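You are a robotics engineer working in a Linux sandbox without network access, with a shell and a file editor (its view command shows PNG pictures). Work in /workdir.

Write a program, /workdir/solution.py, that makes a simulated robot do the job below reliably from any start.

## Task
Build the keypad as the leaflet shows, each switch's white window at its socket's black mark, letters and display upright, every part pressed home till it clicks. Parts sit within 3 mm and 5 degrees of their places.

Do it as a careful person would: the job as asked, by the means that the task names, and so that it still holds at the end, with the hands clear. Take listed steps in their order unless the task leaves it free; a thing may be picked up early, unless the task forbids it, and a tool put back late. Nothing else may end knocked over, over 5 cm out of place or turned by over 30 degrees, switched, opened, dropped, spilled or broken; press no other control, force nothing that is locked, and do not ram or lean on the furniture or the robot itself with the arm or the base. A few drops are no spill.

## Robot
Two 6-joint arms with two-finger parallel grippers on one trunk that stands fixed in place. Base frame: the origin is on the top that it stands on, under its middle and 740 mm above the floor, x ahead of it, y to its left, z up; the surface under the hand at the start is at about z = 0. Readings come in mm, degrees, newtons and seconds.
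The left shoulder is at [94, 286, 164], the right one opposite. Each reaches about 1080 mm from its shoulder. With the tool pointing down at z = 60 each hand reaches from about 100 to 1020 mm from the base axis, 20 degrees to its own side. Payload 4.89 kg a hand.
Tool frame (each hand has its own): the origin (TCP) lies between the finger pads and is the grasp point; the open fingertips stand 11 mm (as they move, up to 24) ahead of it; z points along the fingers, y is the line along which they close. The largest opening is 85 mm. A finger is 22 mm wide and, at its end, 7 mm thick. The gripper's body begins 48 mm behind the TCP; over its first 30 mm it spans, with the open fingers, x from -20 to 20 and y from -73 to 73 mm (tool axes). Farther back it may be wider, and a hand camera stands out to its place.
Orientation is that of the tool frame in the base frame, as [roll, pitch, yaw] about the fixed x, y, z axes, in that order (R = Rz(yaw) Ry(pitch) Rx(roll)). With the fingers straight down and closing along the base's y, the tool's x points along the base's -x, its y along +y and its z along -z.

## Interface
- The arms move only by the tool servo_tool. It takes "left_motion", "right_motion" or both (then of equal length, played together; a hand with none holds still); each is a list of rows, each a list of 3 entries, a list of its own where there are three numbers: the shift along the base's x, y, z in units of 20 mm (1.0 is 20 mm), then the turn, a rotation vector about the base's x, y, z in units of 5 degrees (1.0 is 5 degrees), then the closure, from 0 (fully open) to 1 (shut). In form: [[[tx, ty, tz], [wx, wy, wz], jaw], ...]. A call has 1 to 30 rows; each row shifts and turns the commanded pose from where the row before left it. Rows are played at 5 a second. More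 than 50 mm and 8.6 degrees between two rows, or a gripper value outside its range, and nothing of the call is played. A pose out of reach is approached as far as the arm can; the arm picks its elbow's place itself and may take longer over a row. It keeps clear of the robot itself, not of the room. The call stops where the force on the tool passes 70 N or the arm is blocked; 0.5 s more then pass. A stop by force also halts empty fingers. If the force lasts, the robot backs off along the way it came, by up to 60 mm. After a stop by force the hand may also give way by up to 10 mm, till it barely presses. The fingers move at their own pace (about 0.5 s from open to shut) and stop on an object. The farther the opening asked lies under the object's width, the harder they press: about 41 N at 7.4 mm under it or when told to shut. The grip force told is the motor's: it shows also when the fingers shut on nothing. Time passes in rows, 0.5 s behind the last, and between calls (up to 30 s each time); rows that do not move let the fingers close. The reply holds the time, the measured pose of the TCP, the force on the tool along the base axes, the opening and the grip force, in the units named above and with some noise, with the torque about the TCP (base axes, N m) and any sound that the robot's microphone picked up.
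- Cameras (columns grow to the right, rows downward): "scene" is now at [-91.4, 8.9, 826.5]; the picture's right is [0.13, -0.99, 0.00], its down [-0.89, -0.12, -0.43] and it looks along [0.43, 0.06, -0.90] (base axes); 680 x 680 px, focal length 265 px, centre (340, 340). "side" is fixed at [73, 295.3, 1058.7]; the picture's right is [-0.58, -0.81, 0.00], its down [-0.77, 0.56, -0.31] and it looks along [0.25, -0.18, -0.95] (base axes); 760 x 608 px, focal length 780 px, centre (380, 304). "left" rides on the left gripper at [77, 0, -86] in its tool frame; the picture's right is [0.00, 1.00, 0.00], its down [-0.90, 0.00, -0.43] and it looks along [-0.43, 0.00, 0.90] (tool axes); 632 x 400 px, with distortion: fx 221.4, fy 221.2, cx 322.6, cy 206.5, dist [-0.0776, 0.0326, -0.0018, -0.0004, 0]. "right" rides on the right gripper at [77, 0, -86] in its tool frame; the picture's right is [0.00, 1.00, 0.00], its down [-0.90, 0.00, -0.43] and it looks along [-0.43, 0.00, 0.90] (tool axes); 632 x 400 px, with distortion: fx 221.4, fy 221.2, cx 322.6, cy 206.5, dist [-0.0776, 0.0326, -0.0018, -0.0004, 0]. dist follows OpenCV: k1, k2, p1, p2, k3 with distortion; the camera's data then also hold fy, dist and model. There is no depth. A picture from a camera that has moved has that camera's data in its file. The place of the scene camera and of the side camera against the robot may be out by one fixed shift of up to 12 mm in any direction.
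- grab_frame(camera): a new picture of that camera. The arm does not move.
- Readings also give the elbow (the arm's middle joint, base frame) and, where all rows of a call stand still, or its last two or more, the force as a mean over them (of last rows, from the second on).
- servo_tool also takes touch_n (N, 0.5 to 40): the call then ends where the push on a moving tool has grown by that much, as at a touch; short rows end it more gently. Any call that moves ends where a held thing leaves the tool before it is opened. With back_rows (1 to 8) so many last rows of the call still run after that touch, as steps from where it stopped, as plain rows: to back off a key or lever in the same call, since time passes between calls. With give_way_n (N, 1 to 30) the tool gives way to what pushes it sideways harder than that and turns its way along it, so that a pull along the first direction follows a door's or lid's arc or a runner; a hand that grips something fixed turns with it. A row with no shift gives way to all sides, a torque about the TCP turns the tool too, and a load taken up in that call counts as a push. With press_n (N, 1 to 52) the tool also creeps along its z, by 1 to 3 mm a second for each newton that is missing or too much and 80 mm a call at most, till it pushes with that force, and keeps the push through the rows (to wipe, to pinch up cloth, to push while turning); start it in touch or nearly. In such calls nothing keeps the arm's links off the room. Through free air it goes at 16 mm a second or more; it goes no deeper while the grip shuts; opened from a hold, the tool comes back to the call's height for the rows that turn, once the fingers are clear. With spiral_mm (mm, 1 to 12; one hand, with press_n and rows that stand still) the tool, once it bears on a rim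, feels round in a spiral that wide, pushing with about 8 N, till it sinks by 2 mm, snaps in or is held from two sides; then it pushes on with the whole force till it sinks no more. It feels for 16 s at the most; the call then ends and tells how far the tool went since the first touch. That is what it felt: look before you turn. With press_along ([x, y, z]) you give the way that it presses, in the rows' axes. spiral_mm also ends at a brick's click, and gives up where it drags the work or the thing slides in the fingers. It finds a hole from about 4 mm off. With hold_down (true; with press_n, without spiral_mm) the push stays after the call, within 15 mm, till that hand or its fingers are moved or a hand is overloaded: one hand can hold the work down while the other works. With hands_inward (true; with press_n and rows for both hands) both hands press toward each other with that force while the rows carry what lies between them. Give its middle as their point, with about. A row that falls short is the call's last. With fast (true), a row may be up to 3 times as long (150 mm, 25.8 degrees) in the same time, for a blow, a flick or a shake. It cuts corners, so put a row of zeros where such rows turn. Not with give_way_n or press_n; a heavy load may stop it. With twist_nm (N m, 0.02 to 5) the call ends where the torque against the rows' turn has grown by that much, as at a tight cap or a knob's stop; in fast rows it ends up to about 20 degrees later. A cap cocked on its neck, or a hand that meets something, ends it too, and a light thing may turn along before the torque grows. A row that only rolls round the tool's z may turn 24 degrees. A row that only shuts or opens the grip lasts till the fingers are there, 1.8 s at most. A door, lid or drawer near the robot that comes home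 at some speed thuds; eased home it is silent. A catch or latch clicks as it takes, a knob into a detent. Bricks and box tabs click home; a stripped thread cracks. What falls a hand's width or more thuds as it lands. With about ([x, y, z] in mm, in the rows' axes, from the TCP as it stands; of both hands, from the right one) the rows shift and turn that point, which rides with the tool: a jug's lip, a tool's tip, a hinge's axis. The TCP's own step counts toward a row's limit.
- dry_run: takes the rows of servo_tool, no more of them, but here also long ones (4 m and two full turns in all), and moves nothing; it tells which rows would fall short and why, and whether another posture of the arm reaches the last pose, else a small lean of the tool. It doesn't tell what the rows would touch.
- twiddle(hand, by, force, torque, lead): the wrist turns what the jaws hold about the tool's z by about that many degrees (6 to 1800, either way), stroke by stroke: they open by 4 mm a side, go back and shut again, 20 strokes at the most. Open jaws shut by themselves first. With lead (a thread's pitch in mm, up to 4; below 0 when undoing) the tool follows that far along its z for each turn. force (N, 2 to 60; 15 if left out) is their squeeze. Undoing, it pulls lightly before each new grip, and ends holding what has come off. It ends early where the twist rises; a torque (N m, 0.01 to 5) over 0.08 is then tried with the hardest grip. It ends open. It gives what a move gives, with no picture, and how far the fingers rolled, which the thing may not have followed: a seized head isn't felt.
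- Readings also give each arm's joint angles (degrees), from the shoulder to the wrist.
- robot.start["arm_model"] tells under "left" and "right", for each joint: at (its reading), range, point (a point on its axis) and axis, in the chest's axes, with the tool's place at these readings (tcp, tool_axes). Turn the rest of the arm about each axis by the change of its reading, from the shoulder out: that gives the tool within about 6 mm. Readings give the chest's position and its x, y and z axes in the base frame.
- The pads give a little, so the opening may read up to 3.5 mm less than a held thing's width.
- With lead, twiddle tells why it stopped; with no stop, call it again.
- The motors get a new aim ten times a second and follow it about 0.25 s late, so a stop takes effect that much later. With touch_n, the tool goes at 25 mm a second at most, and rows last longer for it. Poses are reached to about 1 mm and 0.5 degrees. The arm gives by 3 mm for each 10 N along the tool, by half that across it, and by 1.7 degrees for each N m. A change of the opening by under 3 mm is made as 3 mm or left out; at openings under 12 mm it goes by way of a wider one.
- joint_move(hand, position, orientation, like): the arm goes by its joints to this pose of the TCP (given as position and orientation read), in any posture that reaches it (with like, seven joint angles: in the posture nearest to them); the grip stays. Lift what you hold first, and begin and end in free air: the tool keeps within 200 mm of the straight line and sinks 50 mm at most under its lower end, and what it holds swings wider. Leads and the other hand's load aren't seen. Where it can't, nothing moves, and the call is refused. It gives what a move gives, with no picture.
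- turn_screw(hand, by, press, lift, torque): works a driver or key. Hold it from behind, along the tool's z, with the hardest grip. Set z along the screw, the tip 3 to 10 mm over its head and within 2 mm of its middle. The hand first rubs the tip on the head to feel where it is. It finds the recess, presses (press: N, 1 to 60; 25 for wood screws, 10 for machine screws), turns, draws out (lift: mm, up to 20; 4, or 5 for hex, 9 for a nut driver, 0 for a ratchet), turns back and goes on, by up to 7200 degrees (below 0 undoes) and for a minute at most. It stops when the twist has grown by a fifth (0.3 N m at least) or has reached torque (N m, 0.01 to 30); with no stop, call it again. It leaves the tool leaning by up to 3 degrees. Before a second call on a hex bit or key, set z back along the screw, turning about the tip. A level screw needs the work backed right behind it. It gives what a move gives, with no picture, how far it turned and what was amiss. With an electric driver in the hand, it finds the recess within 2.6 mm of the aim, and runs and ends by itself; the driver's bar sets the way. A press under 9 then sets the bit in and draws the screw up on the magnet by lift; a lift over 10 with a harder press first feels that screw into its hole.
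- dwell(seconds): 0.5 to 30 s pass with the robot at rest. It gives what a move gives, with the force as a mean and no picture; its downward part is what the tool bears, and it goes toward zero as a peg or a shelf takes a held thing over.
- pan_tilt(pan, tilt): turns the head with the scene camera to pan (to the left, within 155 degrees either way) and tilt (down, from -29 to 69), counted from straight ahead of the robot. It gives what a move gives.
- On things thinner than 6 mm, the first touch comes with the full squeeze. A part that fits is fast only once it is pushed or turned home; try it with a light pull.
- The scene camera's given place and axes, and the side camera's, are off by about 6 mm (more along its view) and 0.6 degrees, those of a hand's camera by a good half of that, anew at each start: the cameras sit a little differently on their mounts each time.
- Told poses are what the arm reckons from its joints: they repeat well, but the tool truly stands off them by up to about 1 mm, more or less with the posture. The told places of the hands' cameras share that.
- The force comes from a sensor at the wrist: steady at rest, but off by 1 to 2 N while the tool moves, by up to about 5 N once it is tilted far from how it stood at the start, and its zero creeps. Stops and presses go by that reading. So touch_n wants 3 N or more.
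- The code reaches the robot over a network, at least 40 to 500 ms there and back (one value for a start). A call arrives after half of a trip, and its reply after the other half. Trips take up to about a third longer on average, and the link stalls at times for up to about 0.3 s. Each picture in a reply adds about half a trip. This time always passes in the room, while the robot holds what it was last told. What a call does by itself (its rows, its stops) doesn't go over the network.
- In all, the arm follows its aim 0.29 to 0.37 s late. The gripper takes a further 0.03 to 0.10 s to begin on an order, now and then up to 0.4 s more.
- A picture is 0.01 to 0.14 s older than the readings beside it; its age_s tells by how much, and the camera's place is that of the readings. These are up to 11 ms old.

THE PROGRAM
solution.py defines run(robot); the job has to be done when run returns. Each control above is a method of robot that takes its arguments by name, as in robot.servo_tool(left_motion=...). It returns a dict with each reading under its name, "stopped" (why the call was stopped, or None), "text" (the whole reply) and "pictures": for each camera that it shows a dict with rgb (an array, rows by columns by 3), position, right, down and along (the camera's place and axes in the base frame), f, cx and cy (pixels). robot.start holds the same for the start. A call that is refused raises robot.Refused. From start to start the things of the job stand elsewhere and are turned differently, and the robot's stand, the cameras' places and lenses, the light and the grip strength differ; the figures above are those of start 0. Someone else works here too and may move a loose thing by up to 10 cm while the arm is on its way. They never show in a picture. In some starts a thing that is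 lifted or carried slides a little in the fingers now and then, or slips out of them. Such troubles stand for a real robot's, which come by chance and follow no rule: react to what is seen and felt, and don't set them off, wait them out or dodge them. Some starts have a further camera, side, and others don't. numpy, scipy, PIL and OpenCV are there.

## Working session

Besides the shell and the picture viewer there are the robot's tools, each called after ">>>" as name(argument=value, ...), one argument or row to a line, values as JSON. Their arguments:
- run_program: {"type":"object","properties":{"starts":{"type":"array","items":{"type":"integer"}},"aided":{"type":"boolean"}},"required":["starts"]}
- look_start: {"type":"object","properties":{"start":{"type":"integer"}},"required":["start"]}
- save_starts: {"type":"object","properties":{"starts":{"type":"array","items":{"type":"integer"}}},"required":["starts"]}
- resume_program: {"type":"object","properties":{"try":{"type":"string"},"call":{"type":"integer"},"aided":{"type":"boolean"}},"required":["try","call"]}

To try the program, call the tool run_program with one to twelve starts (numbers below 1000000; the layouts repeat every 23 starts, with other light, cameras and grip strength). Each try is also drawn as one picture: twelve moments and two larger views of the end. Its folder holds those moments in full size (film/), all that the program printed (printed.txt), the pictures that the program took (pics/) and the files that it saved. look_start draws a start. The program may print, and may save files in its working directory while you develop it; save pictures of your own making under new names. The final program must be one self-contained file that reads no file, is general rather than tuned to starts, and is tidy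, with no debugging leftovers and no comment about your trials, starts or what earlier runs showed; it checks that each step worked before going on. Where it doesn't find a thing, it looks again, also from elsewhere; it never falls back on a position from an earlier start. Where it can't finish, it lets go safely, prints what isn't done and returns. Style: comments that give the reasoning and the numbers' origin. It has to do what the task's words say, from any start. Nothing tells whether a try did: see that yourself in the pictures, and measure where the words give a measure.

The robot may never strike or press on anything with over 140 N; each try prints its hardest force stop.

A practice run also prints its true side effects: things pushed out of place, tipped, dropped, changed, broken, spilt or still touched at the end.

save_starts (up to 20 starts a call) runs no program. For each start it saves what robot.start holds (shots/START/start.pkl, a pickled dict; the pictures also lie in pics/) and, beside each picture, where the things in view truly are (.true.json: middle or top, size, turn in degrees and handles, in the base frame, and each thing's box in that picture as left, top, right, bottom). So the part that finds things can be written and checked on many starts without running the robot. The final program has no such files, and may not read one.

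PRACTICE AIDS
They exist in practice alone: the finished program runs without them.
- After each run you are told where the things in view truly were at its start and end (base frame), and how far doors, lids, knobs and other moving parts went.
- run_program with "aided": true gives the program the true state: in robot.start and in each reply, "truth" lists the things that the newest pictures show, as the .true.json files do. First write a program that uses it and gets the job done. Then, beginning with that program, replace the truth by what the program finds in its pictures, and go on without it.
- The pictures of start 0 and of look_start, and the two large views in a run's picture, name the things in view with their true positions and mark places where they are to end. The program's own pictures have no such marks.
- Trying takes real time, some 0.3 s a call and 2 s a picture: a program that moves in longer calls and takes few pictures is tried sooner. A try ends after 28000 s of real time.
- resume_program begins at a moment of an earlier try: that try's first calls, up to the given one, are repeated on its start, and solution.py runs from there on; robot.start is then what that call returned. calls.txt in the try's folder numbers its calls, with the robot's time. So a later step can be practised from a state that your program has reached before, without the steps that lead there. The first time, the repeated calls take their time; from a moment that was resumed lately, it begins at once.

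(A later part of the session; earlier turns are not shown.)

```bash
cd /workdir; ls; ls dev src; wc -l src/*.py
```

```text
dev
pics
runs
shots
solution.py
src
start0
tmp
dev:
b1.py
b2.py
b3.py
b4.py
b5.py
b6.py
b7.py
b8.py
base.py
bench.py
build.sh
cam.py
case0.py
case1.py
case1L.py
col0.py
col1.py
colr.py
crops.py
dbg.py
e1.py
e2.py
e3.py
e4.py
e5.py
e6.py
e7.py
e8.py
exp_grip.py
fail0.py
fit0.py
hue0.py
j.py
kin.py
kin0.py
leaf.py
leaf1.py
leaf2.py
let0.py
lib.py
mkset.py
plan0.py
pushes.py
reach0.py
sheet.py
slid.py
sumlog.py
surv0.py
t1.py
t2.py
t3.py
t4.py
top.py
tried.py
truth.py
w2.py
w3.py
w4.py
wire.py
wrap.py
x.py

src:
05_dev.py
10_geometry.py
20_arm.py
30_view.py
40_bench.py
50_hands.py
60_parts.py
65_find.py
70_scout.py
80_grasp.py
90_job.py
     4 src/05_dev.py
   114 src/10_geometry.py
   137 src/20_arm.py
   124 src/30_view.py
   139 src/40_bench.py
   254 src/50_hands.py
   131 src/60_parts.py
   357 src/65_find.py
   279 src/70_scout.py
   141 src/80_grasp.py
   361 src/90_job.py
  2041 total
```

```bash
cd /workdir; cat src/05_dev.py src/10_geometry.py src/20_arm.py src/30_view.py
```

```text
import time as _time, pickle as _pickle  # dev
_LOG = open("log.txt", "w", buffering=1) if __name__ != "S" else None  # dev
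def say(*a): print(*[round(float(x), 2) if isinstance(x, (float, np.floating)) else x for x in a], file=_LOG)  # dev
_DBG = []  # dev
import itertools
from collections import Counter, namedtuple
from functools import cache

import cv2
import numpy as np
from numpy.linalg import inv, norm
from scipy.ndimage import gaussian_filter1d, map_coordinates
from scipy.optimize import least_squares
from scipy.spatial.transform import Rotation

HANDS = ("left", "right")
OTHER = {"left": "right", "right": "left"}
UP = np.array([0.0, 0.0, 1.0])


class Setback(Exception):
    """A step did not work and may be tried again; the text says what was found."""


class DeadEnd(Exception):
    """The job cannot go on."""


# ---------------------------------------------------------------------- geometry
# Lengths are in mm, angles in degrees, and poses are 4 x 4 matrices.

def pose(at=(0, 0, 0), turn=(0, 0, 0)):
    """The pose at a point, turned by a rotation vector."""
    T = np.eye(4)
    T[:3, :3] = cv2.Rodrigues(np.radians(np.array(turn, float)))[0]
    T[:3, 3] = at
    return T


def level(x, y, z, yaw):
    return pose((x, y, z), (0, 0, yaw))


def apply(T, points):
    return np.asarray(points, float) @ T[:3, :3].T + T[:3, 3]


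def moved(T, shift=(0, 0, 0), turn=(0, 0, 0)):
    """T shifted along, and turned in place about, the base's axes."""
    out = pose(turn=turn) @ T
    out[:3, 3] = T[:3, 3] + shift
    return out


def change(start, end):
    """The shift and the turn that moved() needs to get from one pose to another."""
    turn = Rotation.from_matrix(end[:3, :3] @ start[:3, :3].T).as_rotvec(degrees=True)
    return end[:3, 3] - start[:3, 3], turn


def line(start, end, stride, twist):
    """Evenly spaced poses after start, up to end, at most stride mm and twist degrees apart."""
    shift, turn = change(start, end)
    count = int(max(norm(shift) / stride, norm(turn) / twist)) + 1
    return [moved(start, shift * k / count, turn * k / count) for k in range(1, count + 1)]


def yaw_of(T):
    return np.degrees(np.arctan2(T[1, 0], T[0, 0]))


def tilt_of(T):
    return np.degrees(np.arccos(np.clip(T[2, 2], -1, 1)))


def wrapped(angle):
    return (angle + 180) % 360 - 180


class Box:
    """A box grown by a radius, which also serves as a rod or a ball.

    The arm is to stay gap away from it.
    """

    def __init__(self, frame, half, radius=0.0, gap=3.0):
        self.frame, self.half = frame, np.array(half, float)
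        self.radius, self.gap = radius, gap

    @classmethod
    def rod(cls, start, end, radius, gap=3.0):
        along = np.subtract(end, start)
        axis = np.cross(UP, along)
        angle = np.degrees(np.arctan2(norm(axis), along[2]))
        frame = pose(np.add(start, end) / 2, axis / (norm(axis) + 1e-9) * angle)
        return cls(frame, (0, 0, norm(along) / 2), radius, gap)

    def local(self, points):
        return (points - self.frame[:3, 3]) @ self.frame[:3, :3]

    def distance(self, points):
        """From its surface to each point; negative inside."""
        beyond = np.abs(self.local(points)) - self.half
        return norm(np.maximum(beyond, 0), axis=-1) + np.minimum(beyond.max(-1), 0) - self.radius

    def hides(self, eye, points):
        """Whether it lies between the eye and each point."""
        start = self.local(eye)
        way = self.local(points) - start + 1e-9
        reach = self.half + self.radius
        low, high = (-reach - start) / way, (reach - start) / way
        enter, leave = np.minimum(low, high).max(-1), np.maximum(low, high).min(-1)
        crossed = (enter < leave) & (leave > 0) & (enter < 1)
        if self.radius and crossed.any():      # its corners are round: try along the crossing
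            steps = np.linspace(np.maximum(enter[crossed], 0), np.minimum(leave[crossed], 1), 9)
            passed = eye + steps[..., None] * (points[crossed] - eye)
            crossed[crossed] = self.distance(passed).min(0) < 0
        return crossed


# ------------------------------------------------------------------------ an arm
# Sizes and joint ranges are the right arm's in robot.start["arm_model"]; the left one is its
# mirror image. A posture is six numbers: the base joint's angle, the wrist's distance ahead of
# the base axis, the TCP's height, the wrist's pitch and the last two joint angles. A straight
# line between two postures swings round the base at an even height and never winds a joint up.

MIRROR = {"right": np.array([1.0, 1, 1]), "left": np.array([1.0, -1, 1])}
SHOULDER = np.array([60.0, -420, 164])
UPPER_ARM, FOREARM, WRIST_ASIDE, WRIST_AHEAD, WRIST_TO_TCP = 425.0, 392.0, 134.0, 100.0, 242.0
JOINT_LOW = np.array([-170, -95, 2, -66, -170, -175]) + 2
JOINT_HIGH = np.array([170, 112, 164, 273, 170, 175]) - 2
POSTURE_MM = np.array([8, 1, 1, 4, 4, 2])      # rough travel of the hand for a unit of each number

WIDEST = 85.0
FINGER_HALF = 11.0                              # half a finger's width
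FINGERS_DOWN = pose(turn=(0, 180, 0))
LENS = np.array([76.8, 0, -86.15])              # the hand camera in the tool frame, as the robot tells it
CAMERA = pose(LENS, (0, -25.48, 0)) @ level(0, 0, 0, 90)


def fingertip(opening):
    """How far the tips stand ahead of the TCP, as felt on the bench at several openings."""
    return np.interp(opening, [0, 16, 30, 45, 60, 85], [23.9, 24.3, 23.6, 21.8, 18.9, 10.9])


def posture_of(hand, tool):
    """The posture that puts the TCP at a pose. Skeleton tells whether the arm can take it."""
    m = MIRROR[hand]
    x_axis, z_axis = tool[:3, 0] * m, tool[:3, 2] * m
    wrist = tool[:3, 3] * m - WRIST_TO_TCP * z_axis - SHOULDER
    ahead = np.sqrt(max(wrist[0] ** 2 + wrist[1] ** 2 - WRIST_ASIDE ** 2, 0))
    swing = np.arctan2(wrist[1], wrist[0]) - np.arctan2(WRIST_ASIDE, ahead)
    out = np.array([np.cos(swing), np.sin(swing), 0])
    pitch = np.arctan2(-z_axis @ out, -z_axis[2])
    link = np.cos(pitch) * out - np.sin(pitch) * UP
    bend = np.arccos(np.clip(z_axis @ np.cross(UP, out), -1, 1))
    roll = np.arctan2(-x_axis @ np.cross(z_axis, link), -x_axis @ link)
    return np.array([wrapped(np.degrees(swing)), ahead, tool[2, 3], *np.degrees([pitch, bend, roll])])


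class Skeleton:
    """Where an arm's links are in each of a list of postures."""

    def __init__(self, hand, postures):
        postures = np.atleast_2d(postures)
        swing, _, _, pitch, bend, roll = np.radians(postures).T[..., None]
        out = np.cos(swing) * [1, 0, 0] + np.sin(swing) * [0, 1, 0]
        aside = np.cross(UP, out)
        link = np.cos(pitch) * out - np.sin(pitch) * UP
        z_axis = np.cross(aside, link) * np.sin(bend) + aside * np.cos(bend)
        x_axis = -link * np.cos(roll) - np.cross(z_axis, link) * np.sin(roll)
        rise = postures[:, 2:3] - WRIST_TO_TCP * z_axis[:, 2:] - SHOULDER[2]
        wrist = SHOULDER + postures[:, 1:2] * out + WRIST_ASIDE * aside + rise * UP
        span_out = postures[:, 1:2] - WRIST_AHEAD * np.cos(pitch)
        span_up = rise + WRIST_AHEAD * np.sin(pitch)
        elbow_cos = (span_out ** 2 + span_up ** 2 - UPPER_ARM ** 2 - FOREARM ** 2) / (2 * UPPER_ARM * FOREARM)
        fold = np.arccos(np.clip(elbow_cos, -1, 1))
        lean = np.arctan2(span_out, span_up) - np.arctan2(FOREARM * np.sin(fold), UPPER_ARM + FOREARM * elbow_cos)
        joints = np.degrees(np.hstack([swing, lean, fold, lean + fold - pitch, bend, roll]))
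        # An arm that is almost straight, or a wrist near its singular line, moves badly.
        self.possible = (np.all((joints > JOINT_LOW) & (joints < JOINT_HIGH), axis=1) & (joints[:, 2] > 14)
                         & (np.abs(joints[:, 4] - 90) < 65) & (postures[:, 1] > 40))

        m = MIRROR[hand]
        self.tools = np.tile(np.eye(4), (len(postures), 1, 1))
        self.tools[:, :3] = np.stack([x_axis * m, np.cross(z_axis * m, x_axis * m), z_axis * m,
                                      (wrist + WRIST_TO_TCP * z_axis) * m], axis=-1)
        # Links as rods (start, end, radius), with radii measured in pictures of the arm.
        shoulder = SHOULDER + 0 * out
        elbow = shoulder + UPPER_ARM * (np.sin(lean) * out + np.cos(lean) * UP)
        knee = wrist - WRIST_AHEAD * link
        forearm_end = knee - 127 * aside
        self.trunk, self.outer = ([(a * m, b * m, r) for a, b, r in rods] for rods in (
            [(shoulder - 164 * UP, shoulder - 134 * UP, 72), (shoulder - 134 * UP, shoulder + 15 * UP, 62),
             (shoulder, shoulder + 155 * aside, 62), (shoulder + 138 * aside, elbow + 138 * aside, 58)],
            [(elbow + 138 * aside, elbow, 62), (elbow, forearm_end, 48), (forearm_end, knee + 20 * aside, 42),
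             (knee - 20 * link, wrist, 42)]))

    def in_base(self, points):
        """Points of the tool frame, for every posture."""
        return np.einsum("nij,kj->nki", self.tools[:, :3, :3], points) + self.tools[:, None, :3, 3]


def hand_rods(opening):
    """The gripper as rods in the tool frame, as the other hand's camera shows it."""
    tip, half = fingertip(opening), opening / 2
    rods = [((0, 0, -125), (0, 0, -280), 42), ((0, -12, -75), (0, 12, -75), 28),        # body, palm
            ((82, 0, -100), (40, 0, -118), 18), ((-47, 0, -92), (-47, 0, -108), 18)]    # camera, plug
    for side in (-1, 1):
        knuckle, joint = (0, side * (43 + opening / 7), -74), (0, side * (half + 16), tip - 52)
        rods += [(joint, knuckle, 20), ((-7, side * (half + 6), tip - 22), (7, side * (half + 6), tip - 22), 7)]
        rods += [((x, side * (half + 3.5), tip - 3), (x, side * (half + 3.5), tip - 36), 3.6) for x in (-8, 0, 8)]
    return [(np.array(a, float), np.array(b, float), r) for a, b, r in rods]


def balls_along(start, end, radius):
    """Centres of balls that fill a rod, or the same rod in several postures."""
    count = int(np.max(norm(end - start, axis=-1)) / max(0.9 * radius, 8)) + 2
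    return np.linspace(start, end, count, axis=-2)


def arm_boxes(hand, posture, opening, gap=45.0):
    """An arm at rest, as an obstacle. The robot itself keeps some 35 mm between its arms."""
    bones = Skeleton(hand, posture)
    links = [Box.rod(a[0], b[0], r, gap) for a, b, r in bones.trunk + bones.outer]
    return links + [Box.rod(*apply(bones.tools[0], [a, b]), r, gap) for a, b, r in hand_rods(opening)]


# The head's mast: foot, bracket and the leaning pole, as the hand cameras show them.
MAST = [Box(pose((0, 0, 20)), (0, 0, 20), 49, gap=14), Box(pose((-24, 0, 96)), (96, 25, 9), gap=10),
        Box.rod((-8, 0, 105), (-160, 0, 770), 22, gap=25)]
SELF_GAP = 23.0          # what dry_run wants between a hand and its own base, shoulder or upper arm


def clearance(hand, postures, opening, boxes, floor, load=None):
    """For each posture, how much room the arm has beyond what it must keep; negative if too little.

    The hand is to stay over the height floor. load is the middle of a held part, in the tool frame.
    """
    bones = Skeleton(hand, postures)
    rods = hand_rods(opening) + ([] if load is None else [(load, load, 14)])
    groups = [(bones.in_base(balls_along(a, b, r)), r) for a, b, r in rods]
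    groups += [(balls_along(a, b, r), r) for a, b, r in bones.outer[::-1]]
    centres = np.concatenate([g for g, _ in groups], axis=1)
    radii = np.concatenate([np.full(g.shape[1], r) for g, r in groups])
    room = (centres[..., 2] - radii).min(1) - floor
    for box in boxes:
        room = np.minimum(room, (box.distance(centres) - radii).min(1) - box.gap)
    free = sum(g.shape[1] for g, _ in groups[:len(rods) + 1])     # the hand and the wrist's last link
    for start, end, radius in bones.trunk:
        along, offsets = (end - start)[:, None], centres[:, :free] - start[:, None]
        share = np.clip((offsets * along).sum(-1) / (along ** 2).sum(-1), 0, 1)
        apart = norm(offsets - share[..., None] * along, axis=-1) - radii[:free] - radius
        room = np.minimum(room, apart.min(1) - SELF_GAP)
    return np.where(bones.possible, room, -1000.0)


# ---------------------------------------------------------------------- pictures

class View:
    """A picture, its camera's pose, and the parts of the robot that were in the way."""

    def __init__(self, picture, mount=np.eye(4), blockers=(), hand=None):
        self.rgb = np.ascontiguousarray(np.asarray(picture["rgb"])[..., :3], np.uint8)
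        axes = np.array([picture["right"], picture["down"], picture["along"]], float).T
        self.told = pose(picture["position"], Rotation.from_matrix(axes).as_rotvec(degrees=True))
        self.frame = self.told @ mount
        self.focal = np.array([picture["f"], picture.get("fy", picture["f"])], float)
        self.centre = np.array([picture["cx"], picture["cy"]], float)
        self.bending = np.array(picture.get("dist", [0] * 5), float)
        self.blockers, self.hand = list(blockers), hand
        self.tool = None        # the pose of the hand that bears the camera

    @property
    def eye(self):
        return self.frame[:3, 3]

    def pale(self):
        """Green and blue together: white things stand out from wood in these."""
        return self.rgb[..., 1:].mean(2, dtype=np.float32)

    def project(self, points, frame=None):
        frame = self.frame if frame is None else frame
        seen = (points - frame[:3, 3]) @ frame[:3, :3]
        depth = np.maximum(seen[..., 2], 1e-3)
        x, y = np.clip(seen[..., 0] / depth, -5, 5), np.clip(seen[..., 1] / depth, -5, 5)
        k1, k2, p1, p2, k3 = self.bending
        r2 = x * x + y * y
        grown = 1 + r2 * (k1 + r2 * (k2 + r2 * k3))
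        return self.centre + self.focal * np.stack([x * grown + 2 * p1 * x * y + p2 * (r2 + 2 * x * x),
                                                    y * grown + 2 * p2 * x * y + p1 * (r2 + 2 * y * y)], -1)

    def rays(self, pixels):
        straight = cv2.undistortPointsIter(
            ((np.reshape(pixels, (-1, 1, 2)) - self.centre) / self.focal), np.eye(3), self.bending,
            None, None, (cv2.TERM_CRITERIA_COUNT, 20, 0)).reshape(-1, 2)
        rays = np.c_[straight, np.ones(len(straight))] @ self.frame[:3, :3].T
        return rays / norm(rays, axis=1, keepdims=True)

    def on_plane(self, pixels, z):
        """Where the pixels' rays come down to a height; far away if they never do."""
        rays = self.rays(pixels)
        return self.eye + rays * ((z - self.eye[2]) / np.minimum(rays[:, 2:], -1e-3))

    def sees(self, points, boxes=(), border=4):
        points = np.atleast_2d(points)
        pixels = self.project(points)
        seen = np.all((pixels > border) & (pixels < np.array(self.rgb.shape[1::-1]) - 1 - border), -1)
        for box in [*self.blockers, *boxes]:
            seen[seen] = ~box.hides(self.eye, points[seen])
        return seen

    def sample(self, image, points):
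        """The image's values at a grid of points in space."""
        return cv2.remap(image, self.project(points).astype(np.float32), None, cv2.INTER_LINEAR)


def grid(xs, ys, z):
    return np.stack([*np.meshgrid(xs, ys), np.full((len(ys), len(xs)), float(z))], -1)


def rectangle_edges(middle, half, spacing, bright_inside):
    """Spots on a level rectangle's sides, each with a step along the side and one to its brighter face."""
    edges = []
    for axis, side in itertools.product((0, 1), (-1, 1)):
        out, along = side * np.eye(3)[axis], np.eye(3)[1 - axis]
        count = max(1, int(2 * half[1 - axis] / spacing))
        for share in (np.arange(count) + 1) / (count + 1) * 2 - 1:
            spot = np.array(middle) + out * half[axis] + along * share * half[1 - axis]
            edges.append([spot, spot + 0.1 * along, spot + (-0.1 if bright_inside else 0.1) * out])
    return np.array(edges)


def find_edges(view, edges, reach, boxes):
    """For edges expected in a picture: which were found, at what pixels, and the way across them."""
    spot, along, bright = np.moveaxis(view.project(edges), 1, 0)
    across = (along - spot)[:, ::-1] * [-1, 1]
    across *= (np.sign(((bright - spot) * across).sum(1)) / (norm(across, axis=1) + 1e-9))[:, None]
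    offsets = np.arange(-reach, reach + 0.01, 0.25)
    lines = spot[:, None] + offsets[:, None] * across[:, None]
    levels = map_coordinates(view.pale(), [lines[..., 1], lines[..., 0]], order=3, mode="nearest")
    slopes = 4 * gaussian_filter1d(levels, 2, axis=1, order=1)
    peak, rows = slopes[:, 1:-1].argmax(1) + 1, np.arange(len(edges))
    before, top, after = (slopes[rows, peak + k] for k in (-1, 0, 1))
    offset = offsets[peak] + 0.125 * (before - after) / np.minimum(before - 2 * top + after, -1e-6)
    expected = view.sees(edges[:, 0], boxes)
    found = expected & (top > 0.08 * levels.max(1) + 2) & (np.abs(offset) < reach - 0.3)
    return expected, found, spot + offset[:, None] * across, across


def fit_edges(views, edges, guess, reaches, slack, boxes=(), remount=False):
    """The level pose that lays a thing's edges on those in the pictures, and the share that agree.

    slack is how far x, y, z and yaw may be from the guess. With remount, the error of the camera's
    mount is found too, and each picture may be off by the arm's own error of about 0.4 mm.
    """
    slack = np.r_[slack, [3, 3, 3, 0.5, 0.5, 0.5] + [0.4] * 3 * len(views) if remount else []]

    def unpack(x):
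        mount = pose(x[4:7], x[7:10]) if remount else None
        frames = [moved(view.told @ mount, x[10 + 3 * k:13 + 3 * k]) if remount else view.frame
                  for k, view in enumerate(views)]
        return moved(guess, x[:3], (0, 0, x[3])), mount, frames

    def misses(x):
        thing, _, frames = unpack(x)
        spots = apply(thing, edges[:, 0])
        return np.concatenate([((view.project(spots[found], frame) - pixels[found]) * across[found]).sum(1)
                               for view, frame, (_, found, pixels, across) in zip(views, frames, marks)])

    x, thing, mount = np.zeros(len(slack)), guess, None
    for reach in reaches:
        marks = [find_edges(view, apply(thing, edges), reach, boxes) for view in views]
        x = least_squares(lambda x: np.r_[misses(x), 0.3 * x / slack], x, loss="soft_l1", f_scale=0.3).x
        thing, mount, frames = unpack(x)
        for view, frame in zip(views, frames):
            view.frame = frame
    expected = sum(mark[0].sum() for mark in marks)
    return thing, (np.abs(misses(x)) < reaches[-1] / 2).sum() / max(expected, 30), mount
```

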